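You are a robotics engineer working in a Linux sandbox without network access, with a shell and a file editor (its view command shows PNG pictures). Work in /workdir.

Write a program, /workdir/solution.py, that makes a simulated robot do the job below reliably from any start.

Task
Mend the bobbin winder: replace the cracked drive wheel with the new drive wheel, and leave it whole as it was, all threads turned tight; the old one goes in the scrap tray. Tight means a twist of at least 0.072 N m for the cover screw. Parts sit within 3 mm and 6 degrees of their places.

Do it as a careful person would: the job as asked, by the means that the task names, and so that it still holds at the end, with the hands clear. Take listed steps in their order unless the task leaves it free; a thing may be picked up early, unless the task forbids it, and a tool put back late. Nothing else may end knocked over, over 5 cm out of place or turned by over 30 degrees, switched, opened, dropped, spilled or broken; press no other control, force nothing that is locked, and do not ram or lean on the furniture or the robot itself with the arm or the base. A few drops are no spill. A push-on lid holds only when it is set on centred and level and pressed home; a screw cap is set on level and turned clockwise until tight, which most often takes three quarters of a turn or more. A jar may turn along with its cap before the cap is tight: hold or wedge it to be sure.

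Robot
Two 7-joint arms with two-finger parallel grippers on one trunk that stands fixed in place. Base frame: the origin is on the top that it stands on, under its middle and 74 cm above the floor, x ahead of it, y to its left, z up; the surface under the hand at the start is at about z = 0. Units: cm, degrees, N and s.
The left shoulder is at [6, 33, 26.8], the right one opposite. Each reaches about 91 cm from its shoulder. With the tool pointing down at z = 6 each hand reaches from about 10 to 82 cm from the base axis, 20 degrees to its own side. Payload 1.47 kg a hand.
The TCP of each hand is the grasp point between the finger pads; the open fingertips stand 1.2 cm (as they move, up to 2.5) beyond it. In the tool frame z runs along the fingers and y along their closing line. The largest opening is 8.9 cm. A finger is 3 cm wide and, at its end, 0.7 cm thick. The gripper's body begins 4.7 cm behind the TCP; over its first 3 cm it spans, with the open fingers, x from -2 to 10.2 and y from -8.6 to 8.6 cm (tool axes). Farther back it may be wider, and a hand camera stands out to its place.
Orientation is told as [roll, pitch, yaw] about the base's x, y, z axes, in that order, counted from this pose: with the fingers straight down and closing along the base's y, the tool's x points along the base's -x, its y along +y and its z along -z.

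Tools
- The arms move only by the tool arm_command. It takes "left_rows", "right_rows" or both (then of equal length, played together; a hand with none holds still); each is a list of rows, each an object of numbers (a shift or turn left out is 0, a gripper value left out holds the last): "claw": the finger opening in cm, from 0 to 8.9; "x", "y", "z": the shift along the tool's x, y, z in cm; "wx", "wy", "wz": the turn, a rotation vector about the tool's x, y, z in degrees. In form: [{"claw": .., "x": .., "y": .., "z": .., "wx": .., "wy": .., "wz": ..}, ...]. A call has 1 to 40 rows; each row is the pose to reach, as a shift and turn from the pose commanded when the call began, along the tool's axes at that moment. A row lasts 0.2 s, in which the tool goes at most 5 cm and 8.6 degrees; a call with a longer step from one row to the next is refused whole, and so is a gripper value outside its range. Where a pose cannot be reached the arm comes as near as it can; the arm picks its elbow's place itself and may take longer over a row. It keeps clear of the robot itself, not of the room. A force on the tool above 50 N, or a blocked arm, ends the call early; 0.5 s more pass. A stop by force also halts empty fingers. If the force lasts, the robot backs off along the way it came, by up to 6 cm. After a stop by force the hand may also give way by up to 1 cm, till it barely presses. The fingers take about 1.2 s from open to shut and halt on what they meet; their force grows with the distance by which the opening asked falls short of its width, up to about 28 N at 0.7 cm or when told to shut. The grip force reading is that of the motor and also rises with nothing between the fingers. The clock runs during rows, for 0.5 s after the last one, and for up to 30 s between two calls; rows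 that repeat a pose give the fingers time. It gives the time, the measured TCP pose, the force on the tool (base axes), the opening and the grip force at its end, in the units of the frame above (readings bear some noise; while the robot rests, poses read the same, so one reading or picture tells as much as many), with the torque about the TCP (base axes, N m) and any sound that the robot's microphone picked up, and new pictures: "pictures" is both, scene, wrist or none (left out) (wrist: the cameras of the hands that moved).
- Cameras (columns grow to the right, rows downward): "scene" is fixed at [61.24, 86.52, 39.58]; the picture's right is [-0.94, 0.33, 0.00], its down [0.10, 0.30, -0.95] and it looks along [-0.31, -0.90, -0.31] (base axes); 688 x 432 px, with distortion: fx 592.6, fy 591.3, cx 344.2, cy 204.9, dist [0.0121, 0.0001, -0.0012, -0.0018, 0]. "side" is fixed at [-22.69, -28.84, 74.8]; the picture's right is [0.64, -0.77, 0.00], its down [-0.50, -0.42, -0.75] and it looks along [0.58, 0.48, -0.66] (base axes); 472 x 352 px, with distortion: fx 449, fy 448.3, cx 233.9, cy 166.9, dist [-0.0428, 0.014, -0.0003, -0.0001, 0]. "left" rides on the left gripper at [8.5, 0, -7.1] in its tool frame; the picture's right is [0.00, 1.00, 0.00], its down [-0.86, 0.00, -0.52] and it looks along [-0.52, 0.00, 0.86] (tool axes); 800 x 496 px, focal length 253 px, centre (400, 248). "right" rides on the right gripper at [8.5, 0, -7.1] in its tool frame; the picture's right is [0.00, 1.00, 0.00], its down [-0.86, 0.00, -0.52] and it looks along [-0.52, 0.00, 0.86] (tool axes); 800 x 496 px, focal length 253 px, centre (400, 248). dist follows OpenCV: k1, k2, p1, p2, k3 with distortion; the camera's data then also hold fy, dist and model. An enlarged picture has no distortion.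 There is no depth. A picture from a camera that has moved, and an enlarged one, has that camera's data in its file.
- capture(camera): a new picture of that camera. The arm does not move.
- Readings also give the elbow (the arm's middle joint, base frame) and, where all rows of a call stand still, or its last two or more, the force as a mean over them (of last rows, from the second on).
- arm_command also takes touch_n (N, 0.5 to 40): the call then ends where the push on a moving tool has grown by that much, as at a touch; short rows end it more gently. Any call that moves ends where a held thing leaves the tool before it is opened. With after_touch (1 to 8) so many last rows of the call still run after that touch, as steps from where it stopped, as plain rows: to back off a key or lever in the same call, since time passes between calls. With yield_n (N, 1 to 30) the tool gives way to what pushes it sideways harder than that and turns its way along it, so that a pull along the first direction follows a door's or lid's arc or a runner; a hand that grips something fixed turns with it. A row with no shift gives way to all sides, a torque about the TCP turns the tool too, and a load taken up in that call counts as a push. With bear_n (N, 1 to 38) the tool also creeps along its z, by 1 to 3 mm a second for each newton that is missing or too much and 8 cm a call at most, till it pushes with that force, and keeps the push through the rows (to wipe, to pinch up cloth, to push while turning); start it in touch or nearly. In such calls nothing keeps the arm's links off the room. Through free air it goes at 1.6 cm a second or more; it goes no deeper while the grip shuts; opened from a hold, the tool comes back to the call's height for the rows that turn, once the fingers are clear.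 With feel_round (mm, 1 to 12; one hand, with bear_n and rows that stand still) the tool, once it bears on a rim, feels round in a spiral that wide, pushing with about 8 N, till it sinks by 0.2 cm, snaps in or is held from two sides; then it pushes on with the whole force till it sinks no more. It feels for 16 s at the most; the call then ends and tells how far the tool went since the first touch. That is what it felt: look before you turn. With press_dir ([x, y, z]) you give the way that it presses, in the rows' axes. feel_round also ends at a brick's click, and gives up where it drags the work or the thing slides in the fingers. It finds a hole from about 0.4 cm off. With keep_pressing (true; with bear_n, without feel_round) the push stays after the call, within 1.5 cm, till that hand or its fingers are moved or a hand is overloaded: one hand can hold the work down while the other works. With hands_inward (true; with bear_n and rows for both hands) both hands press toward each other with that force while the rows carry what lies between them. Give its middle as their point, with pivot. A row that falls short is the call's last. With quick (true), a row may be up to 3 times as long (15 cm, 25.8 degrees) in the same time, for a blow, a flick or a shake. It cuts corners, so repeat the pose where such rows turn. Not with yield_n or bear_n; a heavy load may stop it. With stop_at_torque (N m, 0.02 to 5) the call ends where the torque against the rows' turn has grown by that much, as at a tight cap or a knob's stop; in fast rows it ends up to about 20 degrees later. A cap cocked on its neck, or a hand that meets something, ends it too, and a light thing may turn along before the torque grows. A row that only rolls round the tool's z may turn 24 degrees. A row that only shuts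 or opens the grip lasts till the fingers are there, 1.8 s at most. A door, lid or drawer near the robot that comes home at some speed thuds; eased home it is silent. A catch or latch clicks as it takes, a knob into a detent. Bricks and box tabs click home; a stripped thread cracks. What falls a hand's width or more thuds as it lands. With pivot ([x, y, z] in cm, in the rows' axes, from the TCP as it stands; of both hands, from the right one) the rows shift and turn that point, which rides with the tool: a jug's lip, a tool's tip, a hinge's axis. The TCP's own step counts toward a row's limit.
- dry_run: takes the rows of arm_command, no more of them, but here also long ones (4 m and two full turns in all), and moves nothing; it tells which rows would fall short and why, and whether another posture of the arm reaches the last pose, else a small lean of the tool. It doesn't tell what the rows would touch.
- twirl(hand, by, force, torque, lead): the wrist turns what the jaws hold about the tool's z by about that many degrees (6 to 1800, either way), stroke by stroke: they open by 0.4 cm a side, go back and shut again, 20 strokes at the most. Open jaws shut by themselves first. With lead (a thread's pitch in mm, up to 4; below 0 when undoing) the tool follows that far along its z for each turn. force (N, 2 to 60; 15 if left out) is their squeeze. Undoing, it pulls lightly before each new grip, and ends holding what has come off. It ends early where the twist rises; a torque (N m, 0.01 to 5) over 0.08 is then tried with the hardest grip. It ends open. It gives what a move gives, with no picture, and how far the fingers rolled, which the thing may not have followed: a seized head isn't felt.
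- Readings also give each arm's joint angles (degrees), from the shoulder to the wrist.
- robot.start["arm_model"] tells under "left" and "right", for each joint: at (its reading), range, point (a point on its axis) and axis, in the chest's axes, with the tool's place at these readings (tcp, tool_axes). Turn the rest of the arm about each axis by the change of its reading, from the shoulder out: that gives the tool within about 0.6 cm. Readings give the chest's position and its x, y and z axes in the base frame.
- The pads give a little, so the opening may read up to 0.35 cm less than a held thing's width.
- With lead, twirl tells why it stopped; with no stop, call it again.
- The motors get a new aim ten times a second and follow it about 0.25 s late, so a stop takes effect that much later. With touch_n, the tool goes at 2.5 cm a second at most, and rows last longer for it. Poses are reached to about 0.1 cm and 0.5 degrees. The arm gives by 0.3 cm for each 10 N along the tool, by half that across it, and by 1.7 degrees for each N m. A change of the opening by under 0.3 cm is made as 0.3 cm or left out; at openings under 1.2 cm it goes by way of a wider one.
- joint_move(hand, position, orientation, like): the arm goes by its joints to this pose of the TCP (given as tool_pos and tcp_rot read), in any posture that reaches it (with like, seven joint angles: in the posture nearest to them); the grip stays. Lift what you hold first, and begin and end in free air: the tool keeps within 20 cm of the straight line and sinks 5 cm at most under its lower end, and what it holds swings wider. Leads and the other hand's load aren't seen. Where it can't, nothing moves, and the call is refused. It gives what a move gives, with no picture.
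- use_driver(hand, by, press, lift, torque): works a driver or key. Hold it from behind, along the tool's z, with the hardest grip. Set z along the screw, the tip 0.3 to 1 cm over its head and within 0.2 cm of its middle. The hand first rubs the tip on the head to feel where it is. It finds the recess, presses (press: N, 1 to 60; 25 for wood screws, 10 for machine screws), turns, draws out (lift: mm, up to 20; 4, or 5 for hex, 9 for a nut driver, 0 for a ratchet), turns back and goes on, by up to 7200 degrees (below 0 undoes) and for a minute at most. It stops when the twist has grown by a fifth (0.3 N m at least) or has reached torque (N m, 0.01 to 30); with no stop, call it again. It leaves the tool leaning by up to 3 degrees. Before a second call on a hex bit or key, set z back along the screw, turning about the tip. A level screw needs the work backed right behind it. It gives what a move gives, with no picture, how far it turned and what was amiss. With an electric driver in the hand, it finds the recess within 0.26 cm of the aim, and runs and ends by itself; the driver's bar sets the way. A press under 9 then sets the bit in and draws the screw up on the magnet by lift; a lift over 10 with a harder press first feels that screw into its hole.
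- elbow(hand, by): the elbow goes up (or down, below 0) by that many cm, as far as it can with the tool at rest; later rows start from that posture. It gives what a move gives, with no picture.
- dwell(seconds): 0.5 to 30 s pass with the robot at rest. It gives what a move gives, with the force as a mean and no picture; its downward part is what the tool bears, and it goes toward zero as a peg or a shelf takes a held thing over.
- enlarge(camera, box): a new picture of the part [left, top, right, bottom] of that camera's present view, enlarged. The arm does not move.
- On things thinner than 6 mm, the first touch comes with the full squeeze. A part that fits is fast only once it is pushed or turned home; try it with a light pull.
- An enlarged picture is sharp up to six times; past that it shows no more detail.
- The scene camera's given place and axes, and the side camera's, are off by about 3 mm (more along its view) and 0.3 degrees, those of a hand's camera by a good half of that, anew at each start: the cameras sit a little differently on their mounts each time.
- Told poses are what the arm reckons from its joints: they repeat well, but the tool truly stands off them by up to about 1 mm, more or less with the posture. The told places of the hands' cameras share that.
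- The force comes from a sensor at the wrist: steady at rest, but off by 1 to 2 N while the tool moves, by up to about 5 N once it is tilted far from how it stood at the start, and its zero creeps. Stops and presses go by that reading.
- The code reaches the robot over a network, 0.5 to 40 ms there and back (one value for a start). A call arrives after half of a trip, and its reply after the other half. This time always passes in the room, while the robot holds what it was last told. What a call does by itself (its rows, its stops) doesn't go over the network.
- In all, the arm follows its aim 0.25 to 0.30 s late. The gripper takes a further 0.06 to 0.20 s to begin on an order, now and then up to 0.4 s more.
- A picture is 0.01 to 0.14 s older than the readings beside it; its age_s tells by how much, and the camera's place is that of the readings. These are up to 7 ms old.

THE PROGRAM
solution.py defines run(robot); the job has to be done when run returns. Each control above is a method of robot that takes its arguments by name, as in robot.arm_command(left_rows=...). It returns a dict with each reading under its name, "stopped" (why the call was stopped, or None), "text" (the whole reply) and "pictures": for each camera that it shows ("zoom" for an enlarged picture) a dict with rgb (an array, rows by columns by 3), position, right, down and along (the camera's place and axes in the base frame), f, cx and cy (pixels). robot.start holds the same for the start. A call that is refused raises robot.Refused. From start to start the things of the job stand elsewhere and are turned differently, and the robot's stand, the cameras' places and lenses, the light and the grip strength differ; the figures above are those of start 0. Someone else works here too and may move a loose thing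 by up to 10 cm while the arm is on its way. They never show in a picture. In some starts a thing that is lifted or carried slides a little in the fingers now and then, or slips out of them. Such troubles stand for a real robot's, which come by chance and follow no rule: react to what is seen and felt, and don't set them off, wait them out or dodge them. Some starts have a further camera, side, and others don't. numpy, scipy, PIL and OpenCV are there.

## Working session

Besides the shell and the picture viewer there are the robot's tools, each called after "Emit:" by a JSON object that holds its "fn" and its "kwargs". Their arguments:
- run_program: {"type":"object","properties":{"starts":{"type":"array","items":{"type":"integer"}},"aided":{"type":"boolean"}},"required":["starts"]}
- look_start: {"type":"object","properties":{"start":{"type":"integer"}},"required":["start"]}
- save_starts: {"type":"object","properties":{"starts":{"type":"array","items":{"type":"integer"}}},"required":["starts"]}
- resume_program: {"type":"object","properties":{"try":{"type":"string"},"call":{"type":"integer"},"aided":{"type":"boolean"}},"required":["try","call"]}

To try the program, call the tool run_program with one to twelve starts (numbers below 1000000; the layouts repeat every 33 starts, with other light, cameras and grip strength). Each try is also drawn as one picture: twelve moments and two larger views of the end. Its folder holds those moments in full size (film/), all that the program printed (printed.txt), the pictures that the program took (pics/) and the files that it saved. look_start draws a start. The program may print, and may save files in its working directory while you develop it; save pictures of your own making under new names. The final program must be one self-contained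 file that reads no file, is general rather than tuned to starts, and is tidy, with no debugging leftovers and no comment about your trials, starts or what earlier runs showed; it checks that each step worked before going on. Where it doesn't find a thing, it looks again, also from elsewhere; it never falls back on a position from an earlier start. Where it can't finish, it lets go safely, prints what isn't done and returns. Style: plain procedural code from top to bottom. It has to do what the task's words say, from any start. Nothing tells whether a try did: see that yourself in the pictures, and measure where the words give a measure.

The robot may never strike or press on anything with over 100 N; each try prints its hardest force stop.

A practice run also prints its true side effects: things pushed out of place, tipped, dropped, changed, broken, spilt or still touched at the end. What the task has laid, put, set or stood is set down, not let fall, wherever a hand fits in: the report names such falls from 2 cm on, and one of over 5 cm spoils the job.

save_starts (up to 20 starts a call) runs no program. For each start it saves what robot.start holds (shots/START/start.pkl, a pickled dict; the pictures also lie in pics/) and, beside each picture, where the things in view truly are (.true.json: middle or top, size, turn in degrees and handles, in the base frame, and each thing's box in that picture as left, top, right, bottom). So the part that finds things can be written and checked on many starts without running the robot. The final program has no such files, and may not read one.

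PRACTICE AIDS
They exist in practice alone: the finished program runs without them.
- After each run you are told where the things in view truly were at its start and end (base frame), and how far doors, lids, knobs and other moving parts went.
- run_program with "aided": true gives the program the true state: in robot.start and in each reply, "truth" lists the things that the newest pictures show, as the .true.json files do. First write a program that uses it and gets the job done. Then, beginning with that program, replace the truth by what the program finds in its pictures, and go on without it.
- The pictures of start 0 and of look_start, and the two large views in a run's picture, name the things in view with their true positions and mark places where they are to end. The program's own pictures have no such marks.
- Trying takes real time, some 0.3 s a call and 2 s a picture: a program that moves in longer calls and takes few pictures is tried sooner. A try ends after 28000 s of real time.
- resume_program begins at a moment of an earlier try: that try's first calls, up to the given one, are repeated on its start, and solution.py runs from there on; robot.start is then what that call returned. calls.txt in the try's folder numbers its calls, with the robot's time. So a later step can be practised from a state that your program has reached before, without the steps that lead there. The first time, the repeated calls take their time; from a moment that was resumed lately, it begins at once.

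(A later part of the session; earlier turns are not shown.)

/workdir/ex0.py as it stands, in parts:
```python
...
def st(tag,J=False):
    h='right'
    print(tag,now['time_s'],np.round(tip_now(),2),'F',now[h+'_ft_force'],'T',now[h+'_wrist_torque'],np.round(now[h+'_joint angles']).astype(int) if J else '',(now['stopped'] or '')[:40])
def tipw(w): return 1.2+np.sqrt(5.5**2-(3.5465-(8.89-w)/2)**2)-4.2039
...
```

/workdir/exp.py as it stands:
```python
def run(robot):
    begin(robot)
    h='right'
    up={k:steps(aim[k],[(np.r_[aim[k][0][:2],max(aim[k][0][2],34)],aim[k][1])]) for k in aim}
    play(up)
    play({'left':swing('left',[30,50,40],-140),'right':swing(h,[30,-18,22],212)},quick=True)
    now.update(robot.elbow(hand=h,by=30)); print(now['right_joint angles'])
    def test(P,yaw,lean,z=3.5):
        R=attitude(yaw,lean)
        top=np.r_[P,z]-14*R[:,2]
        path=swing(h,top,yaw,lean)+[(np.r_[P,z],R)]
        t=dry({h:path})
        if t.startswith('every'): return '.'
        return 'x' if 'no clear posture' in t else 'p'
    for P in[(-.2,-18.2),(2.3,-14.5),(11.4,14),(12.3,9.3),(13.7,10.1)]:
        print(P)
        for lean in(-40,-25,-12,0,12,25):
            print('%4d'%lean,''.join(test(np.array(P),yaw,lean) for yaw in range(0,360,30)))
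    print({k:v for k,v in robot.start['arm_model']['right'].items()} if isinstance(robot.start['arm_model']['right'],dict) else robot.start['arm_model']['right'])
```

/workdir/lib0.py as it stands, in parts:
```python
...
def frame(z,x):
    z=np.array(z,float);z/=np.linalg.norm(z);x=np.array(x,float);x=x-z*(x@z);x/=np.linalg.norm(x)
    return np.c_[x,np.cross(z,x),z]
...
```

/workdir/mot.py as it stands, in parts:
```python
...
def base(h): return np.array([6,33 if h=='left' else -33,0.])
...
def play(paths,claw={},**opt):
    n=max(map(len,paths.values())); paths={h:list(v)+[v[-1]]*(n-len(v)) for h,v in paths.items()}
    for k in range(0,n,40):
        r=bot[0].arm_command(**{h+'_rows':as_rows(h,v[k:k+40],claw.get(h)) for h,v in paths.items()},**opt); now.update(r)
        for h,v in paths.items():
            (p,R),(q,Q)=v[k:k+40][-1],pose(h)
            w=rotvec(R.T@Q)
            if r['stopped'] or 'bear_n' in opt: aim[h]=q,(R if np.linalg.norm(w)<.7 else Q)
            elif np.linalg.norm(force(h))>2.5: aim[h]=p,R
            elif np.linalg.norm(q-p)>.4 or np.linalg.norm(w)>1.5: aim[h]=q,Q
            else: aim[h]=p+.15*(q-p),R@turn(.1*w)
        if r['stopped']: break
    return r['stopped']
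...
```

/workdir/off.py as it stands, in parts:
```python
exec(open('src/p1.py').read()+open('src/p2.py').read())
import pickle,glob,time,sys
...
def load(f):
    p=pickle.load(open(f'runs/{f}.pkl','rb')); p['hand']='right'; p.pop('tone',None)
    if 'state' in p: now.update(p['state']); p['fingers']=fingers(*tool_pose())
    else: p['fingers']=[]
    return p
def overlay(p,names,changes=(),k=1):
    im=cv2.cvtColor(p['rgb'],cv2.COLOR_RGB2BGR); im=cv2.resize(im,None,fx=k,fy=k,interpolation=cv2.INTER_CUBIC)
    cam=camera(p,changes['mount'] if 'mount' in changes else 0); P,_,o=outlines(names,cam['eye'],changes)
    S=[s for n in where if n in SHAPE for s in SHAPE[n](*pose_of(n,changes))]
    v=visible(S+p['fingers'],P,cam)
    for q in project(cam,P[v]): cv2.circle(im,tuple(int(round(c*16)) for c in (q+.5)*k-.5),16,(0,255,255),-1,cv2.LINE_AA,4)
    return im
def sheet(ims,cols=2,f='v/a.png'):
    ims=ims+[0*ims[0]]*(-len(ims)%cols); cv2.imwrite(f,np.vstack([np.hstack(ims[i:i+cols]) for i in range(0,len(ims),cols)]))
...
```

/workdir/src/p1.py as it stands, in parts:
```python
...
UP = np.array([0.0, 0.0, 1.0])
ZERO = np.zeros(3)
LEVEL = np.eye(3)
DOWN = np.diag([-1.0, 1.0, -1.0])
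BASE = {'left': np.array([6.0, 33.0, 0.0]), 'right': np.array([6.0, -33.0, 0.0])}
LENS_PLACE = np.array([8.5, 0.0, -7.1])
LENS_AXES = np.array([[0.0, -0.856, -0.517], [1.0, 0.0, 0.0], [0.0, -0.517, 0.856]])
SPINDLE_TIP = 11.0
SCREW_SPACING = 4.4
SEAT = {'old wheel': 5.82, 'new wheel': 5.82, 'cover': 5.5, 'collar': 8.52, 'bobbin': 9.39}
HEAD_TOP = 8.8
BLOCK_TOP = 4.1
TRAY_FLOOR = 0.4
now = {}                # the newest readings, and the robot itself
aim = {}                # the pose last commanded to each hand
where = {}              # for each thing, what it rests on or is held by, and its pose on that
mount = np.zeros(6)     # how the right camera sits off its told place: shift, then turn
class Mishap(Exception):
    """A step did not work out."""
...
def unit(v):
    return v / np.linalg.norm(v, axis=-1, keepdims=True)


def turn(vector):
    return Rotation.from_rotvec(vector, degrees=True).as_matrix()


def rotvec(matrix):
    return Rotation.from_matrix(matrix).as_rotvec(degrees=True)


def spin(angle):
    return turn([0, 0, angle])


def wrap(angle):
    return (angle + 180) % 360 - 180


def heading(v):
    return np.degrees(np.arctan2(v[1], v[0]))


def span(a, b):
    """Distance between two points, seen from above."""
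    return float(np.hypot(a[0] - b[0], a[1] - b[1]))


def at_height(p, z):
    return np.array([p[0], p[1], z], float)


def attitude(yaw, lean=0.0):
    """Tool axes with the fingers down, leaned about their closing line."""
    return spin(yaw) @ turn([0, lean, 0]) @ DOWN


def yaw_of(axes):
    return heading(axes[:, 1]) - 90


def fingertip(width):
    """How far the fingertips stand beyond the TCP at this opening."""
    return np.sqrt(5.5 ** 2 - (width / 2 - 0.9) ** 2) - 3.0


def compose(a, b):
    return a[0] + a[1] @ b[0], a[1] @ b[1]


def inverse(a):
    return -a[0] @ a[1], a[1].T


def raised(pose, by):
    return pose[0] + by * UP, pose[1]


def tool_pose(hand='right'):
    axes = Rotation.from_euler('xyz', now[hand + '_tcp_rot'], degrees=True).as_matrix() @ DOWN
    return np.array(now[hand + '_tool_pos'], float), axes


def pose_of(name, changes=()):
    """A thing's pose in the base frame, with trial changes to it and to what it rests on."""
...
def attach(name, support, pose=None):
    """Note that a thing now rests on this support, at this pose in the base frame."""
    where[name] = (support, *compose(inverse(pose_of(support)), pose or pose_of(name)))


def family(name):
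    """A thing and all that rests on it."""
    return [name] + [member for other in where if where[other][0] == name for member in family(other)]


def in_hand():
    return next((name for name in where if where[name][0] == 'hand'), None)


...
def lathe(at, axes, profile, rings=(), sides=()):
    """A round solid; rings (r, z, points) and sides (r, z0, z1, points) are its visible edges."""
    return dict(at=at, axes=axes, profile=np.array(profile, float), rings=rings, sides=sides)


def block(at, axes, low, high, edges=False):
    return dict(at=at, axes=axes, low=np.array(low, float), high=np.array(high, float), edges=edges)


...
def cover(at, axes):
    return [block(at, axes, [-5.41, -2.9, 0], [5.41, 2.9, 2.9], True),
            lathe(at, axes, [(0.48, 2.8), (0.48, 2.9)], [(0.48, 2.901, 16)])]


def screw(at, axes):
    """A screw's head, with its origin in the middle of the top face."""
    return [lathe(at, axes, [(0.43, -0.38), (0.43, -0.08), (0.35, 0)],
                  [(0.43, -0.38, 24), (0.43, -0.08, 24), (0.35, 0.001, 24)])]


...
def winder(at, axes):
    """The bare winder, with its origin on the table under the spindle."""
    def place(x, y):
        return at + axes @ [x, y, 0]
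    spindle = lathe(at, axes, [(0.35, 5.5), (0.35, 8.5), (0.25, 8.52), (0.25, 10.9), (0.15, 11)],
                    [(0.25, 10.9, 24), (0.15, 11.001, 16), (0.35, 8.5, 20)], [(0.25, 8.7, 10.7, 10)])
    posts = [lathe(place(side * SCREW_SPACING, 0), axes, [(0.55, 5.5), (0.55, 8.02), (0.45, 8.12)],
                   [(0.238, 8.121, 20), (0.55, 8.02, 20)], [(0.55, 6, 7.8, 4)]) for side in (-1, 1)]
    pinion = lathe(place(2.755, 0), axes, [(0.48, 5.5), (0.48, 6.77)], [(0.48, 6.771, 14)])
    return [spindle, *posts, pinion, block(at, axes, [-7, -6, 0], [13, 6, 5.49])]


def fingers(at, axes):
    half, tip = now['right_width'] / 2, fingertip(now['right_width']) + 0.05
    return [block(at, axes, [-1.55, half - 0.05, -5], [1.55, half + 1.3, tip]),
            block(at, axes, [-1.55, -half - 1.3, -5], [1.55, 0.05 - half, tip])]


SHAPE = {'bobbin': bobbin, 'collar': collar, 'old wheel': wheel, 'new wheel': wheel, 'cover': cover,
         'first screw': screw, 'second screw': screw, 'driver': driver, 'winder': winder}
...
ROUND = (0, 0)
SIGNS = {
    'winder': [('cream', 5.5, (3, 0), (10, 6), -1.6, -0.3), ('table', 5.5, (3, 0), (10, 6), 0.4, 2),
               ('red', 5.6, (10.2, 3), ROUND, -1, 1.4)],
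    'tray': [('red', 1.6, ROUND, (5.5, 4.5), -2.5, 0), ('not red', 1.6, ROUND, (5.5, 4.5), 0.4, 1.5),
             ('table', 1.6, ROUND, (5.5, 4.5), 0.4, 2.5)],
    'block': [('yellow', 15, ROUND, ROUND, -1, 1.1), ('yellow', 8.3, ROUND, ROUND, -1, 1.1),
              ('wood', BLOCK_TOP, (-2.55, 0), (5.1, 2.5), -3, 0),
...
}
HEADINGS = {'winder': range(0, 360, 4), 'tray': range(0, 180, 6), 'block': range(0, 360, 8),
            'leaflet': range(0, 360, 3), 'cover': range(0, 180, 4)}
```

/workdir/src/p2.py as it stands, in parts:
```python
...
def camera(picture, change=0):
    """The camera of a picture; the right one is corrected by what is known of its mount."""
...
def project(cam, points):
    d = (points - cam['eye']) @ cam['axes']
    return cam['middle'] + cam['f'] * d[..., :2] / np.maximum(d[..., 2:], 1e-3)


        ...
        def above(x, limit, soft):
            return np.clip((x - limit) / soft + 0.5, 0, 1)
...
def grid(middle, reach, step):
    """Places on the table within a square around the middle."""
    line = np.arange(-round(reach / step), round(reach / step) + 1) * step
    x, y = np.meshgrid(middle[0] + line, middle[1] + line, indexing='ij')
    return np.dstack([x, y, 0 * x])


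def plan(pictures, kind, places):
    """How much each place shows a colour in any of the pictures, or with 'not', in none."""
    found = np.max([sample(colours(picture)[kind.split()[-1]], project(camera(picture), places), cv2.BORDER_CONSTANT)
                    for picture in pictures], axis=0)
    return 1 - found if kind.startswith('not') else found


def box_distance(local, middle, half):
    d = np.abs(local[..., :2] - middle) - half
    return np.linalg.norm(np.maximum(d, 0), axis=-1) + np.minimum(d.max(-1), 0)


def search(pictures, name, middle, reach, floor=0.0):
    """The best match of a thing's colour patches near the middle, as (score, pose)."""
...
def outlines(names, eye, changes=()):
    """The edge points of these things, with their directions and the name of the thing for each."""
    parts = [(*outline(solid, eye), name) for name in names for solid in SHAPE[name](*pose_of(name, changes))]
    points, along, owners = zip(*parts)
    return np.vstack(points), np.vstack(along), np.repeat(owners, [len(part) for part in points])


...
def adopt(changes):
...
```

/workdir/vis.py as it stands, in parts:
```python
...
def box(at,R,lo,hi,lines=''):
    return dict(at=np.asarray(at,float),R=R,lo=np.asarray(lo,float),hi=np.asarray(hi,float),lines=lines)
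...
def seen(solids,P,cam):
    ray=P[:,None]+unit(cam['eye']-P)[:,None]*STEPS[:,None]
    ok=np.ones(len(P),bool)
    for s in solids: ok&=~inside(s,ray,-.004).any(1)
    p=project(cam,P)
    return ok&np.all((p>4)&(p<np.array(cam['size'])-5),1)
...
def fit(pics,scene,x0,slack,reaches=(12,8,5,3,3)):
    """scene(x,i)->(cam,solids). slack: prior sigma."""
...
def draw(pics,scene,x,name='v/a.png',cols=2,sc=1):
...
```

```bash
cd /workdir && python3 - <<'E'
s=open('src/p1.py').read()
s=s.replace('''    return [lathe(at, axes, [(0.43, -0.38), (0.43, -0.08), (0.35, 0)],
                  [(0.43, -0.38, 24), (0.43, -0.08, 24), (0.35, 0.001, 24)])]''','''    return [lathe(at, axes, [(0.44, -0.38), (0.44, -0.09), (0.345, 0)],
                  [(0.44, -0.38, 24), (0.44, -0.09, 30), (0.28, 0.001, 20)])]''')
s=s.replace("'collar': 8.52, 'bobbin': 9.39}","'collar': 8.54, 'bobbin': 9.39}")
s=s.replace('''SCREW_SPACING = 4.4
''','''SCREWS = {'first screw': 4.4, 'second screw': -4.4}
PITCH = 0.07
''')
s=s.replace("place(side * SCREW_SPACING, 0)","place(x, 0)").replace("[(0.55, 6, 7.8, 4)]) for side in (-1, 1)]","[(0.55, 6, 7.8, 4)]) for x in SCREWS.values()]")
s=s.replace("    'block': [('yellow'","    'stand': [('yellow'").replace("'block': range(0, 360, 8)","'stand': range(0, 360, 8)").replace('BLOCK_TOP','STAND_TOP')
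s+='''
# The room that each thing takes: boxes of (middle, half size, height).
BULK = {
    'winder': [((3, 0), (10, 6), 5.5), (ROUND, (0.3, 0.3), SPINDLE_TIP), (ROUND, (5, 0.6), 8.2)],
    'pins': [((10.2, 3), (0.4, 0.4), 11), ((10.2, -3), (1, 1), 9.5)],
    'cover': [(ROUND, (5.4, 2.9), 3.4)],
    'collar': [(ROUND, (1.4, 1.4), 0.9)],
    'bobbin': [(ROUND, (1.2, 1.2), 1.2)],
    'old wheel': [(ROUND, (2, 2), 2.1)],
    'new wheel': [(ROUND, (2, 2), 2.1)],
    'driver': [(ROUND, (1.3, 1.3), 14.6)],
    'stand': [((-2.55, 0), (5.1, 2.5), STAND_TOP), ((-2.55, 0), (7.5, 1.5), 0.7)],
    'tray': [(ROUND, (5.5, 4.5), 2.2)],
    'leaflet': [((0, 9.65), (21, 9.65), 26.5)],
}

# How each thing is held: its width, the fingertips' height over its foot, and the opening beforehand.
GRIP = {'bobbin': (2.56, 0.22, 4.6), 'collar': (3.0, 0.16, 4.8), 'cover': (5.8, 1.0, 8.0),
        'old wheel': (1.8, 1.1, 3.4), 'new wheel': (1.8, 1.1, 3.4), 'driver': (2.6, 9.8, 5.0)}


'''
open('src/p1.py','w').write(s.replace('\n\n\n# The room','\n\n# The room'))
E
cat > src/p3.py <<'E'
# ---------------------------------------------------------------- room for the hands

def hand_points(opening):
    """Points all over the fingers, and points all over the rest of a hand, in the tool frame."""
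    def fill(*boxes):
        lines = [[np.linspace(a, b, int((b - a) / 1.5) + 2) for a, b in box] for box in boxes]
        return np.vstack([np.stack(np.meshgrid(*axes), -1).reshape(-1, 3) for axes in lines])
    y = opening / 2
    return (fill([(-1.5, 1.5), (-y - 0.9, y + 0.9), (-1, fingertip(opening))],
                 [(-2, 2), (-y - 3.5, y + 3.5), (-4.7, -2)]),
            fill([(-2.5, 2.5), (-7, 7), (-7.7, -4.7)], [(2, 10.2), (-3, 3), (-9, -4.7)],
                 [(-5.5, 5.5), (-5.5, 5.5), (-9.4, -8)], [(-5.5, 5.5), (-5.5, 5.5), (-25, -24)]))


def room(points, but=()):
    """How far each point is from the things on the table, the named ones left out."""
    least = np.full(points.shape[:-1], 99.0)
    for name in where:
        if name in BULK and name not in but and name != in_hand():
            at, axes = pose_of(name)
            local = (points - at) @ axes
            for middle, half, height in BULK[name]:
                over = local[..., 2] - height
                if name == 'leaflet':
                    over = np.maximum(over, 0.5 * local[..., 2] - 0.866 * local[..., 1])
                least = np.minimum(least, np.maximum(box_distance(local, middle, half), over))
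    return least


def carried(points, poses):
    return np.array([at + points @ axes.T for at, axes in poses])


def has_room(pose, opening, working_on):
    """Whether a hand fits at this pose; its fingers may come close to what they work on."""
    tips, body = (carried(points, [pose]) for points in hand_points(opening))
    near = [name for name in family(working_on) if name != 'pins']
    return room(tips, near).min() > 0.3 and min(room(body).min(), body[..., 2].min()) > 0.8


def free_spots(radius):
    """Empty places on the table for a thing of this radius, the handiest first."""
    spindle = pose_of('winder')[0]
    places = grid(spindle, 44, 1.0)
    green = plan(views, 'table', places)
    for name in where:
        if where[name][0] == 'table' and name in GRIP:
            green[np.linalg.norm(places - pose_of(name)[0], axis=-1) < 4] = 1
    margin = np.minimum(cv2.distanceTransform(np.uint8(green > 0.4), cv2.DIST_L2, 5), room(places)) - radius
    out = np.linalg.norm(places - BASE['right'], axis=-1)
    cost = (np.linalg.norm(places - spindle, axis=-1) + 3 * np.maximum(7 - margin, 0)
            + 3 * np.maximum(np.abs(out - 40) - 13, 0) + 3 * np.maximum(24 - np.linalg.norm(places, axis=-1), 0))
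    spots = []
    for k in np.argsort(cost, axis=None):
        spot = places.reshape(-1, 3)[k]
        if margin.flat[k] > 2.5 and all(span(spot, other) > 6 for other in spots):
            spots.append(spot)
            if len(spots) == 4:
                break
    return spots


# ---------------------------------------------------------------- moving the hands

def call(control, **arguments):
    now.update(getattr(now['robot'], control)(**arguments))


def force(hand='right'):
    return np.array(now[hand + '_ft_force'], float)


def steps(start, poses, shift=4.8, swing=8.4):
    """The poses, with more between them so that no step is too long."""
    out = []
    for at, axes in poses:
        line, w = at - start[0], rotvec(start[1].T @ axes)
        n = int(np.ceil(max(1, np.linalg.norm(line) / shift, np.linalg.norm(w) / swing)))
        out += [(start[0] + line * k / n, start[1] @ turn(w * k / n)) for k in range(1, n + 1)]
        start = at, axes
    return out


def as_rows(hand, poses, claw=None):
    rows, w = [], ZERO
    for pose in poses:
        shift, axes = compose(inverse(aim[hand]), pose)
        short = rotvec(axes)
        w = min(short, short - 360 * unit(short + 1e-12), key=lambda v: np.linalg.norm(v - w))
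        rows.append(dict(zip(('x', 'y', 'z', 'wx', 'wy', 'wz'), np.round(np.r_[shift, w], 4).tolist())))
        if claw is not None:
            rows[-1]['claw'] = float(claw)
    return rows


def reachable(hand, poses):
    try:
        reply = now['robot'].dry_run(**{hand + '_rows': as_rows(hand, poses)})
    except now['robot'].Refused:
        return False
    return 'every row is in reach' in reply['text']


def play(hand, poses, claw=None, **options):
    """Move a hand through the poses. Returns why it was stopped, if it was."""
    for k in range(0, len(poses), 40):
        part = poses[k:k + 40]
        call('arm_command', **{hand + '_rows': as_rows(hand, part, claw)}, **options)
        follow_aim(hand, part, now['stopped'], 'bear_n' in options)
        name = in_hand()
        if name and hand == 'right' and (now['right_width'] < GRIP[name][0] - 0.7
                                         or 'left the tool' in (now['stopped'] or '')):
            attach(name, 'table', (at_height(tool_pose()[0], 0), LEVEL))
            raise Mishap(f'the {name} slipped out of the fingers')
        if now['stopped']:
            return now['stopped']
    return None


def follow_aim(hand, poses, stopped, pressed):
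    """Keep track of the commanded pose, from which the next rows will count."""
    at, axes = tool_pose(hand)
    if stopped:
        line = steps(aim[hand], poses, 0.05, 0.5)
        poses = [min(line, key=lambda p: np.linalg.norm(p[0] - at) + 0.1 * np.linalg.norm(p[1] - axes) * 40)]
    off, twist = at - poses[-1][0], rotvec(poses[-1][1].T @ axes)
    if pressed:
        share = 1.0
    elif np.linalg.norm(force(hand)) > 2.5 and not stopped:
        share = 0.0
    elif np.linalg.norm(off) > 0.25 or np.linalg.norm(twist) > 1.2:
        share = 1.0
    else:
        share = 0.0 if stopped else 0.25
    aim[hand] = poses[-1][0] + share * off, poses[-1][1] @ turn(share * twist)


def move(pose, hand='right', shift=4.8, **options):
    """Move a hand along a straight line."""
    return play(hand, steps(aim[hand], [pose], shift), **options)


def set_claw(opening, hand='right'):
    play(hand, [aim[hand]], opening)


def roll_at(hand, at, yaw):
    """The wrist's roll: 0 when the camera faces away from the arm's base."""
    return wrap(yaw - heading(at - BASE[hand]) - 180)


def present_roll(hand):
    joint = now[hand + '_joint angles'][6] * (1 if hand == 'left' else -1)
    return joint + wrap(roll_at(hand, aim[hand][0], yaw_of(aim[hand][1])) - joint)


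def route(hand, goal):
    """A way to the goal: up, round the arm's base just high enough to clear everything, and down."""
    def polar(at, axes):
        return np.r_[heading(at - BASE[hand]), span(at, BASE[hand]), roll_at(hand, at, yaw_of(axes)),
                     rotvec(spin(-yaw_of(axes)) @ axes @ DOWN)]
    first, last = polar(*aim[hand]), polar(*goal)
    first[2] = present_roll(hand)
    knots = [first, last]
    if abs(last[2] - first[2]) > 30 or span(aim[hand][0], goal[0]) > 12:
        knots[1:1] = [np.r_[knot[0], 24, knot[2:]] for knot in knots if knot[1] < 22]
    arc = [first]
    for a, b in zip(knots, knots[1:]):
        d = b - a
        n = max(1, np.hypot(np.radians(d[0]) * max(a[1], b[1]), d[1]) / 5.5,
                np.hypot(d[0] + d[2], np.linalg.norm(d[3:])) / 20)
        arc += list(np.linspace(a, b, int(np.ceil(n)) + 1)[1:])
    arc = [(BASE[hand] + spin(v[0])[:, 0] * v[1], spin(v[0] + v[2] + 180) @ turn(v[3:]) @ DOWN) for v in arc]
    points = np.vstack(hand_points(now[hand + '_width']))
    if hand == 'right' and in_hand():
        at, axes = tool_pose()
        points = np.vstack([points, (outlines([in_hand()], at)[0][::3] - at) @ axes, where[in_hand()][1]])
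    swept = carried(points, steps(arc[0], arc[1:], 2.5, 20))
    height = max(aim[hand][0][2], goal[0][2])
    while height < 44 and room(swept + height * UP).min() < (2.0 if len(arc) > 2 else 0.8):
        height += 1.0
    arc = [raised(pose, height) for pose in arc]
    rise = [arc[0]] * 2 if height > aim[hand][0][2] + 0.2 else []
    return rise + arc[1:] + ([arc[-1], goal] if height > goal[0][2] + 0.2 else [])


def travel(goals, hand='right', claw=None):
    """Take a hand through free air to the first of these poses that it can reach."""
    for goal in goals:
        way = route(hand, goal)
        if reachable(hand, way):
            stopped = play(hand, steps(aim[hand], way, 6, 21), claw, quick=True)
            if stopped:
                raise Mishap(f'the {hand} hand was stopped on its way: {stopped}')
            if now[hand + '_elbow'][2] < 46 and goal[0][2] > 7:
                call('elbow', hand=hand, by=30)
            return goal
    raise Mishap(f'the {hand} hand cannot get there')


def stances(at, leans=(0,), yaws=range(0, 360, 20)):
    """Pairs of yaw and lean for the right hand at a place, the easiest first."""
    def effort(stance):
        roll = roll_at('right', at, stance[0])
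        return abs(roll) + 0.6 * abs(roll - present_roll('right')) + 25 * abs(stance[1])
    return sorted(((yaw, lean) for yaw in yaws for lean in leans if abs(roll_at('right', at, yaw)) < 168), key=effort)


def choose(options, goal, opening, working_on, rise):
    """The first option whose goal has room for the right hand and can be reached from above."""
    for option in options:
        pose = goal(*option)
        if has_room(pose, opening, working_on) and reachable('right', route('right', raised(pose, rise)) + [pose]):
            return option
    raise Mishap(f'the hand cannot get at the {working_on}')


E
cat > src/p4.py <<'E'
# ---------------------------------------------------------------- looking

def wide_view(hand='right'):
    call('capture', camera=hand)
    return dict(now['pictures'][hand], hand=hand, fingers=fingers(*tool_pose()))


def close_up(names, margin=0.8):
    """An enlarged picture of these things, from the right hand's camera."""
    eye, axes = compose(tool_pose(), (LENS_PLACE, LENS_AXES))
    points = outlines(names, eye)[0]
    points = np.vstack([points + margin * side * axis for axis in axes.T[:2] for side in (-1, 1)])
    size = np.array([800, 496])
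    pixels = np.clip(project(dict(eye=eye, axes=axes, f=253.0, middle=size / 2), points), 0, size)
    low, high = pixels.min(0), pixels.max(0)
    half = size / 2 * max(1 / 5, *(high - low) / size)
    middle = np.clip((low + high) / 2, half, size - half)
    call('enlarge', camera='right', box=np.round(np.r_[middle - half, middle + half]).astype(int).tolist())
    return dict(now['pictures']['zoom'], hand='right', fingers=fingers(*tool_pose()))


def slacks_of(name):
    """How far a thing, and each part on it, may be off the pose that is noted for it."""
    slacks = {name: (0.4, 0.4, 0.02, 2 * (name == 'driver'), 2 * (name == 'driver'), 3 * (name in HEADINGS))}
    for part in family(name)[1:]:
        if part in SHAPE:
            slacks[part] = (0.04, 0.04, 0.2 if part in SCREWS else 0.03, 0, 0, 0.5 * (part == 'cover'))
    return slacks


def best_fit(picture, slacks, starts):
    """Fit from one first shift after another, until the edges match well."""
    best = 0.0, None, None
    for start in starts:
        changes, shares = fit([picture], slacks, np.array(start, float))
        share = np.mean([shares[name] for name in shares if name not in SCREWS and shares[name] > 0] or [0])
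        if share >= best[0]:
            best = share, changes, shares
        if share > GOOD_MATCH:
            break
    return best


def measure(name):
    """Measure a thing, if it is about where it is thought to be."""
    slacks = slacks_of(name)
    share, changes, shares = best_fit(close_up(slacks), slacks,
                                      [ZERO, (0.5, 0, 0), (-0.5, 0, 0), (0, 0.5, 0), (0, -0.5, 0)])
    if share > FAIR_MATCH:
        adopt(changes)
        seen.update(shares)
    return share > FAIR_MATCH


def spot(name, pictures, middle, reach):
    """Find a thing by its colours, near the middle."""
    score, pose = max((search([picture], name, middle, reach) for picture in pictures), key=lambda hit: hit[0])
    if score > 0.2:
        attach(name, 'table', pose)
    return score > 0.2


def locate(name):
    """Measure a thing from where the hand is, or else look around for it."""
    if name in SHAPE and measure(name):
        return True
    return name in SIGNS and spot(name, [wide_view()], pose_of(name)[0], 16) and (name not in SHAPE or measure(name))


def lookout(azimuth, out, roll=0.0, height=40.0, hand='right'):
    return BASE[hand] + spin(azimuth)[:, 0] * out + height * UP, attitude(azimuth + 180 + roll, 12)


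def hunt(name):
    """Look for a thing from high up: first around its last place, then all over the table."""
    at = pose_of(name)[0]
    azimuth, out = heading(at - BASE['right']), np.clip(span(at, BASE['right']), 26, 60)
    nearby = [(azimuth, out, roll, 28) for roll in (0, -80, 80)]
    for view in nearby + LOOKOUTS:
        try:
            travel([lookout(*view)])
        except Mishap:
            continue
        if spot(name, [wide_view()], at, 25 if view in nearby else 60):
            return
    raise Mishap(f'the {name} is nowhere to be seen')


def survey():
    """Find everything on the table, and move the left hand out of the way."""
    for hand in aim:
        aim[hand] = tool_pose(hand)
        move(raised(aim[hand], max(0, 34 - aim[hand][0][2])), hand)
    travel([lookout(-22, 32, hand='left'), lookout(0, 32, hand='left')], 'left')
    views.append(wide_view('left'))
    wanted = ['winder', 'tray', 'stand', 'new wheel']
    for view in LOOKOUTS:
        travel(lookout(view[0] - shy, *view[1:]) for shy in (0, 15, 30))
        views.append(wide_view())
        wanted = [name for name in wanted if not spot(name, views, (28, -10), 50)]
        if not wanted:
            break
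    if wanted:
        raise Mishap('cannot see the ' + ' or the '.join(wanted))
    first = [dict(now['robot'].start['pictures'][hand], hand=hand) for hand in aim]
    score, pose = search(views + first, 'leaflet', (30, -10), 50)
    if score > 0.15:
        attach('leaflet', 'table', pose)
    attach('driver', 'table', raised(pose_of('stand'), 0.5))
    where['pins'] = 'winder', ZERO, LEVEL
    for name in ('old wheel', 'cover', 'collar', 'bobbin'):
        where[name] = 'winder', SEAT[name] * UP, LEVEL
    for name, x in SCREWS.items():
        where[name] = 'winder', np.array([x, 0, HEAD_TOP]), LEVEL
    rest_left()


def rest_left():
    def crowding(pose):
        return sum(max(0, 33 - span(pose[0], pose_of(name)[0])) for name in ('winder', 'tray', 'new wheel'))
    travel(sorted((lookout(azimuth, 34, 0, 42, 'left') for azimuth in range(0, 61, 12)), key=crowding), 'left', 0)


def calibrate():
    """Learn how the right camera sits on its mount, by looking at the winder from three sides."""
    def goal(yaw, lean):
        return raised(pose_of('winder'), 18)[0], attitude(yaw, lean)
    approach('winder', goal, lambda: stances(pose_of('winder')[0]), 8.8, 0)
    slacks = slacks_of('winder')
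    pictures = [close_up(slacks)]
    middle = yaw_of(aim['right'][1])
    for side in (1, -1):
        travel(goal(middle + side * angle, 0) for angle in (115, 90, 60, 30, 0))
        pictures.append(close_up(slacks))
    changes, shares = fit(pictures, dict(slacks, mount=(0.2,) * 6))
    if shares['cover'] < FAIR_MATCH:
        raise Mishap('the winder does not look the same from all sides')
    adopt(changes)


def approach(target, goal, options, opening, rise, back=0.0):
    """Choose how to get at the target, go over it and measure it. Returns the chosen option."""
    for _ in range(5):
        option = choose(options(), goal, opening, target, rise)
        before, (at, axes) = pose_of(target), raised(goal(*option), rise)
        arm = at - back * spin(yaw_of(axes)) @ DOWN[:, 0] - before[0]
        travel(((before[0] + spin(angle) @ arm, spin(angle) @ axes) for angle in (0, 45, -45, 90, -90, 135, -135)),
               claw=None if in_hand() else opening)
        if not locate(target):
            hunt(target)
        elif span(before[0], pose_of(target)[0]) < 1.2 and has_room(goal(*option), opening, target):
            return option
    raise Mishap(f'cannot get a good look at the {target}')


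def check_hold():
    """Measure how the held thing sits in the fingers."""
    name = in_hand()
    picture = close_up([name])
    firm = best_fit(picture, {name: (0.2, 0.15, 0.03, 0.7, 1.5, 1.5 * (name == 'cover'))}, [ZERO])
    loose = best_fit(picture, {name: (0.6, 0.15, 0.6, 0.7, 6, 1.5 * (name == 'cover'))},
                     [ZERO, (0, 0, 0.5), (0.5, 0, 0), (-0.5, 0, 0), (0, 0, 1.0)])
    share, changes, _ = loose if loose[0] > firm[0] + 0.08 else firm
    if share < FAIR_MATCH:
        raise Mishap(f'cannot see how the {name} sits in the fingers')
    adopt(changes)


# ---------------------------------------------------------------- taking and putting

def upright(axes):
    """The lean of these axes, without their yaw."""
    return axes @ spin(-heading(axes[:, 0]))


def grasp_pose(name, yaw, lean=0.0):
    at, axes = pose_of(name)
    if name == 'cover':
        yaw += wrap(2 * (heading(axes[:, 0]) - yaw)) / 2
    width, height, _ = GRIP[name]
    tool = upright(axes) @ attitude(yaw, lean)
    point = np.array([-0.7 * np.sign(lean), 0, fingertip(width)])
    return at + axes[:, 2] * (height + 0.8 * abs(np.sin(np.radians(lean)))) - tool @ point, tool


def carry_pose(at, yaw, lean=0.0):
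    """The tool's pose that brings the held thing's foot to this place."""
    foot = at + 2.2 * abs(np.sin(np.radians(lean))) * UP, spin(yaw) @ turn([0, lean, 0])
    return compose(foot, inverse(where[in_hand()][1:]))


def lengthwise(name, spread=(0,)):
    return [heading(pose_of(name)[1][:, 0]) + half + more for half in (0, 180) for more in spread]


def grip(name, pose):
    """Come down round a thing from above and take hold of it."""
    width, height, opening = GRIP[name]
    over = BULK[name][0][2] - height + 0.6
    travel([raised(pose, over + 2.5)], claw=opening) if span(aim['right'][0], pose[0]) > 1.5 else None
    if move(raised(pose, over)) or move(pose, shift=0.5, touch_n=5):
        raise Mishap(f'the fingers met something on the way to the {name}')
    set_claw(0)
    if abs(now['right_width'] - width) > 0.4:
        raise Mishap(f'the fingers did not close on the {name}')
    at, axes = pose_of(name)
    if name == 'cover':
        for part, x in SCREWS.items():
            where[part] = 'cover', np.array([x, 0, 3.3]), LEVEL
    attach(name, 'hand', (at, upright(axes) @ spin(yaw_of(tool_pose()[1]))))


def take(name):
    """Pick a thing up, from the winder or from the table."""
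    target = 'winder' if where[name][0] == 'winder' else name

    def options():
        at = pose_of(name)[0]
        if name == 'cover':
            return stances(at, (0, -12, 12), lengthwise(name))
        if target == 'winder' and 'wheel' in name:
            return stances(at, (0,), lengthwise(target, (0, -25, 25)))
        return stances(at, (0,) if target == 'winder' else (0, -12, 12, -22, 22, -32))

    def goal(yaw, lean):
        return grasp_pose(name, yaw, lean)
    yaw, lean = approach(target, goal, options, GRIP[name][2], 8.0 if name in ('cover', 'driver') else 6.0)
    foot = pose_of(name)[0][2]
    grip(name, goal(yaw, lean))
    clear = (SPINDLE_TIP if target == 'winder' else STAND_TOP if name == 'driver' else 1.5) + 1.2 - foot
    if move(raised(aim['right'], clear), shift=0.5, touch_n=9):
        attach(name, target if target != name else 'table')
        raise Mishap(f'the {name} does not come free')
    if lean:
        park(name)
        take(name)


def let_go(name, support, pose=None):
    attach(name, support, pose)
    set_claw(GRIP[name][2])
    move(raised(aim['right'], BULK[name][0][2] - GRIP[name][1] + 1.2 + 2 * (support == 'winder')))


def set_down(name, pose, support, floor):
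    travel([raised(pose, 2.2)])
    move(raised(pose, -0.5), shift=0.25, touch_n=3)
    at, axes = pose_of(name)
    let_go(name, 'table', (at_height(at, floor), spin(heading(axes[:, 0]))))
    attach(name, support)


def park(name):
    """Set the held thing down on a free part of the table."""
    options = [(at, *stance) for at in free_spots(6.0 if name == 'cover' else 2.2) for stance in stances(at)[:5]]
    option = choose(options, carry_pose, GRIP[name][2], name, 5.0)
    set_down(name, carry_pose(*option), 'table', 0.0)


def scrap(name):
    def goal(yaw, lean):
        return carry_pose(pose_of('tray')[0] + TRAY_FLOOR * UP, yaw, lean)
    option = approach('tray', goal, lambda: stances(pose_of('tray')[0], (0, -12, 12, -22, 22)), GRIP[name][2], 14.0)
    set_down(name, goal(*option), 'tray', TRAY_FLOOR)


def feel_in(seat, entry):
    """Lower the held thing past the point where it could catch, trying beside it if it does."""
    for dx, dy in PROBES:
        pose = seat[0] + spin(yaw_of(seat[1])) @ [dx, dy, 0], seat[1]
        move(raised(pose, entry + 0.45))
        if not move(raised(pose, entry - 0.6), shift=0.15, touch_n=3):
            return pose
    raise Mishap(f'the {in_hand()} does not go into its place')


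def thread(name):
    """Put the held thing onto the spindle."""
    def options():
        yaws = range(0, 360, 20)
        if name in ('cover', 'new wheel'):
            yaws = lengthwise('winder', (0,) if name == 'cover' else (0, -25, 25))
        return stances(pose_of('winder')[0], (0,), yaws)

    def goal(yaw, _):
        at, axes = pose_of('winder')
        if name == 'cover':
            yaw += wrap(2 * (heading(axes[:, 0]) - yaw)) / 2
        return carry_pose(at_height(at, SEAT[name]), yaw)
    entry = SPINDLE_TIP - SEAT[name]
    option = approach('winder', goal, options, GRIP[name][2], entry + 4, {'cover': 9, 'new wheel': 2.5}.get(name, 0))
    travel([raised(goal(*option), entry + 2.5)])
    check_hold()
    seat = feel_in(goal(*option), entry - 2.65 * (name == 'cover'))
    move(raised(seat, -0.3), shift=0.3, touch_n=6)
    gap = pose_of(name)[0][2] - SEAT[name]
    if gap > (1.0 if name == 'collar' else 0.35):
        raise Mishap(f'the {name} does not go down to its seat')
    let_go(name, 'winder', (at_height(pose_of('winder')[0], SEAT[name] + max(gap, 0) * (name == 'collar')),
                            pose_of('winder')[1]))
    if name == 'cover':
        for part, x in SCREWS.items():
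            where[part] = 'winder', np.array([x, 0, HEAD_TOP + 0.45]), LEVEL


def stow(name):
    """Stand the screwdriver back in its hole."""
    hole = pose_of('stand')[0]

    def goal(yaw, _):
        return carry_pose(at_height(hole, 0.5), yaw)
    option = choose(stances(hole), goal, GRIP[name][2], 'stand', 6.0)
    travel([raised(goal(*option), 6.0)])
    check_hold()
    seat = feel_in(goal(*option), STAND_TOP - 0.5)
    move(raised(seat, -0.5), shift=0.3, touch_n=4)
    if pose_of(name)[0][2] > 1.3:
        raise Mishap('the screwdriver does not go down into its hole')
    let_go(name, 'table', (at_height(hole, 0.5), LEVEL))


def take_driver():
    take('driver')
    at, axes = where['driver'][1:]
    

# ---------------------------------------------------------------- the collar

def hold_pose(angle, yaw):
    """The left hand leaning over the winder, with the corner of its shut fingers on the cover."""
    at, axes = pose_of('winder')
    tool = attitude(yaw, -45)
    return at + axes @ spin(angle) @ [4.3, 0, 8.4] - tool @ [1.5, 0, fingertip(0)], tool


def plan_pull():
    """Poses for the left hand to hold the winder down and for the right to pull, that go together."""
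    at, axes = pose_of('winder')
    plans = []
    for angle in (30, -30, 150, -150, 22, -22, 158, -158):
        for veer in (0, -25, 25, -50, 50):
            side = heading(axes[:, 0]) + angle
            hold = hold_pose(angle, side + veer)
            for yaw in (side + veer, side + veer - 25, side + veer + 25):
                rolls = roll_at('left', hold[0], side + veer), roll_at('right', at, yaw)
                if max(np.abs(rolls)) < 168 and has_room(hold, 0, 'winder'):
                    effort = abs(rolls[0] - 0) * 0 + abs(wrap(rolls[0] + 180)) * 0
                    plans.append((abs(rolls[0]) + 0.5 * abs(rolls[1]) + 1.5 * abs(veer) + abs(side + veer - yaw), hold, yaw))
    for _, hold, yaw in sorted(plans, key=lambda plan: plan[0]):
        yield hold, yaw
E
```

```text
(no output)
```

```bash
cd /workdir && cat > tmp.py <<'E'
from off import *
from scipy.optimize import minimize
mount[:]=[-0.044, -0.209,  0.318, -0.003,  0.047, -0.001]
pics=[load(f) for f in ['009_start0/d0','009_start0/d1','016_start0/hole','019_start0/d1']]
def stand(at,axes): return [block(at,axes,[-7.65,-2.5,0],[2.55,2.5,4.1],True),lathe(at,axes,[(.4,4),(.4,4.1)],[(.4,4.101,24)])]
SHAPE['stand']=stand
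where['stand']=('table',np.array([34.12,-24.15,0]),spin(-90))
sheet([overlay(p,['stand']) for p in pics])
E
python3 tmp.py
```

```text
(no output)
```

View /workdir/v/a.png

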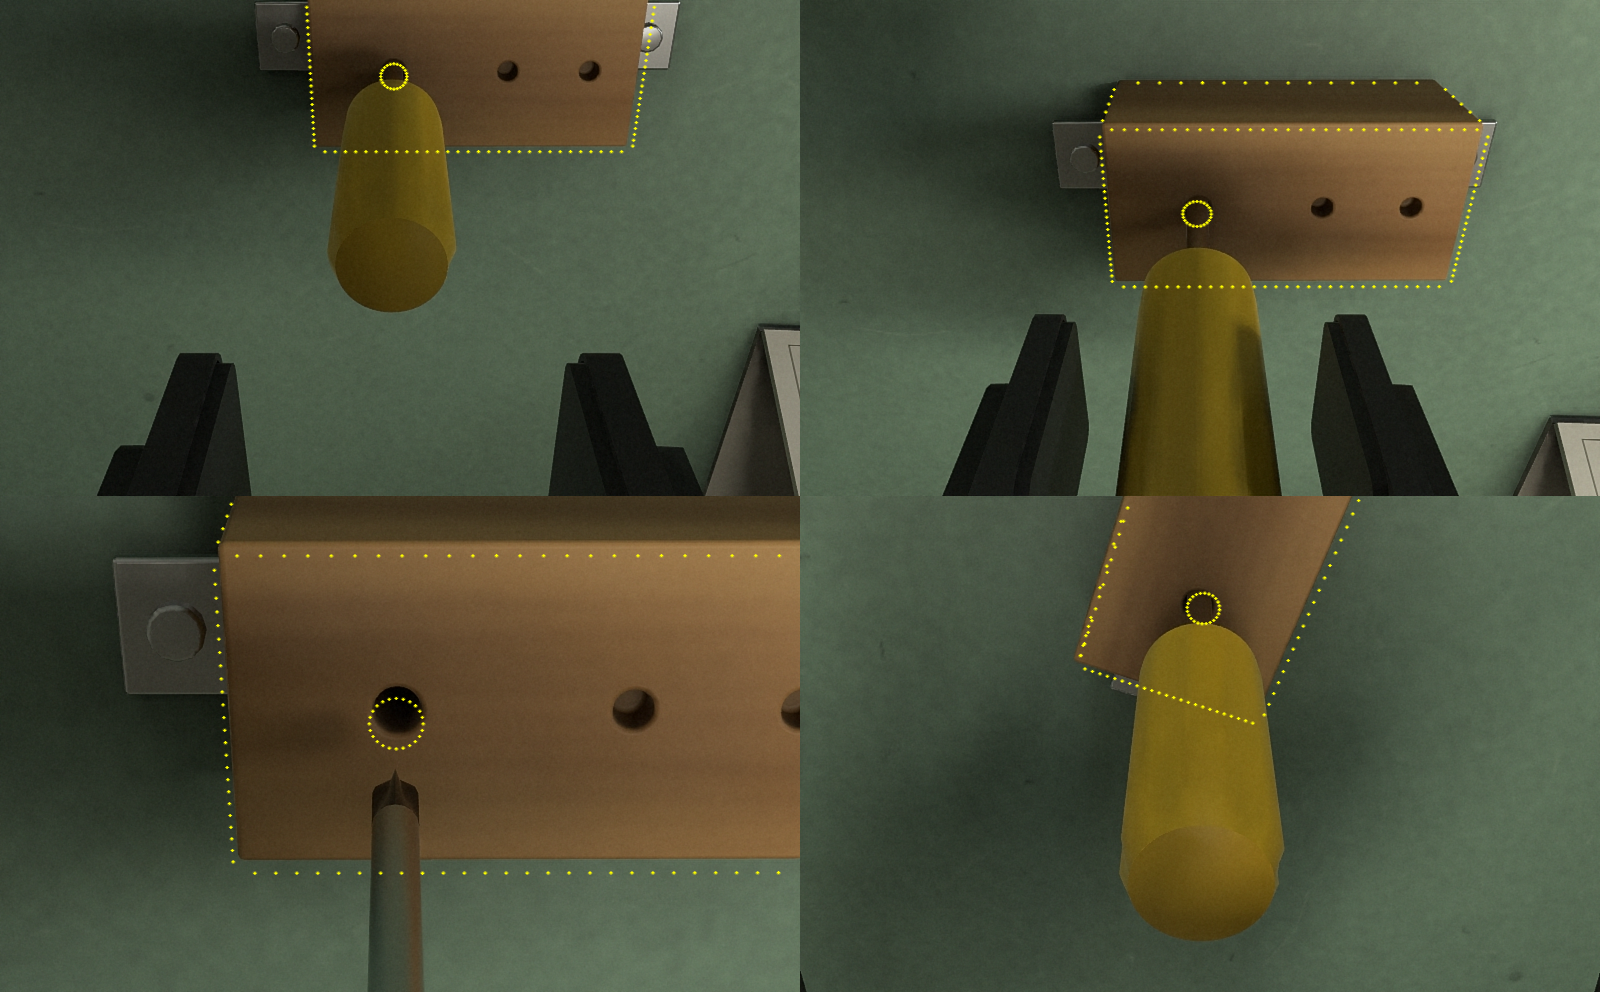

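```bash
cd /workdir && cat > cal6.py <<'E'
from vis import *
import pickle
np.set_printoptions(precision=3,suppress=True,linewidth=200)
M=np.array([-0.044, -0.209,  0.318, -0.003,  0.047, -0.001])
pics=[pickle.load(open(f'runs/{f}.pkl','rb')) for f in ['009_start0/d0','009_start0/d1','016_start0/hole','019_start0/d1','019_start0/d2']]
names='x y yaw x0 x1 w h r a1 a2 r2'.split()
x0=[34.12,-24.15,-90,-7.55,2.5,2.5,3.7,.38,-3.5,-6,.32]
sl=[.2,.2,2,.2,.2,.1,.4,.05,.2,.2,.05]
def scene(x,i):
    at=np.r_[x[:2],0];R=spin(x[2]);a,b,w,h,r,a1,a2,r2=x[3:]
    S=[box(at,R,[a,-w,0],[b,w,h],'tbv'),lathe(at,[(r,h-.1),(r,h)],[(r,h+.001,30)])]+[lathe(at+R@[k,0,0],[(r2,h-.1),(r2,h)],[(r2,h+.001,24)]) for k in(a1,a2)]
    if i!=2: S.append(lathe(at,[(.33,1),(.33,7.3),(1.45,7.4),(1.45,15.2)]))
    return camera(pics[i],M),S
x,q=fit(pics,scene,x0,sl,(12,8,5,3,3)); print(q,fit.rms); print(dict(zip(names,np.round(x,3).tolist()))); print(fit.sd)
draw(pics[:4],scene,x)
E
python3 cal6.py
```

```text
0.8425925925925926 0.39573293920418495
{'x': 33.97, 'y': -24.126, 'yaw': -90.041, 'x0': -7.495, 'x1': 2.504, 'w': 2.479, 'h': 3.971, 'r': 0.376, 'a1': -3.504, 'a2': -6.01, 'r2': 0.312}
[0.007 0.006 0.056 0.012 0.008 0.004 0.018 0.005 0.01  0.011 0.004]
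```

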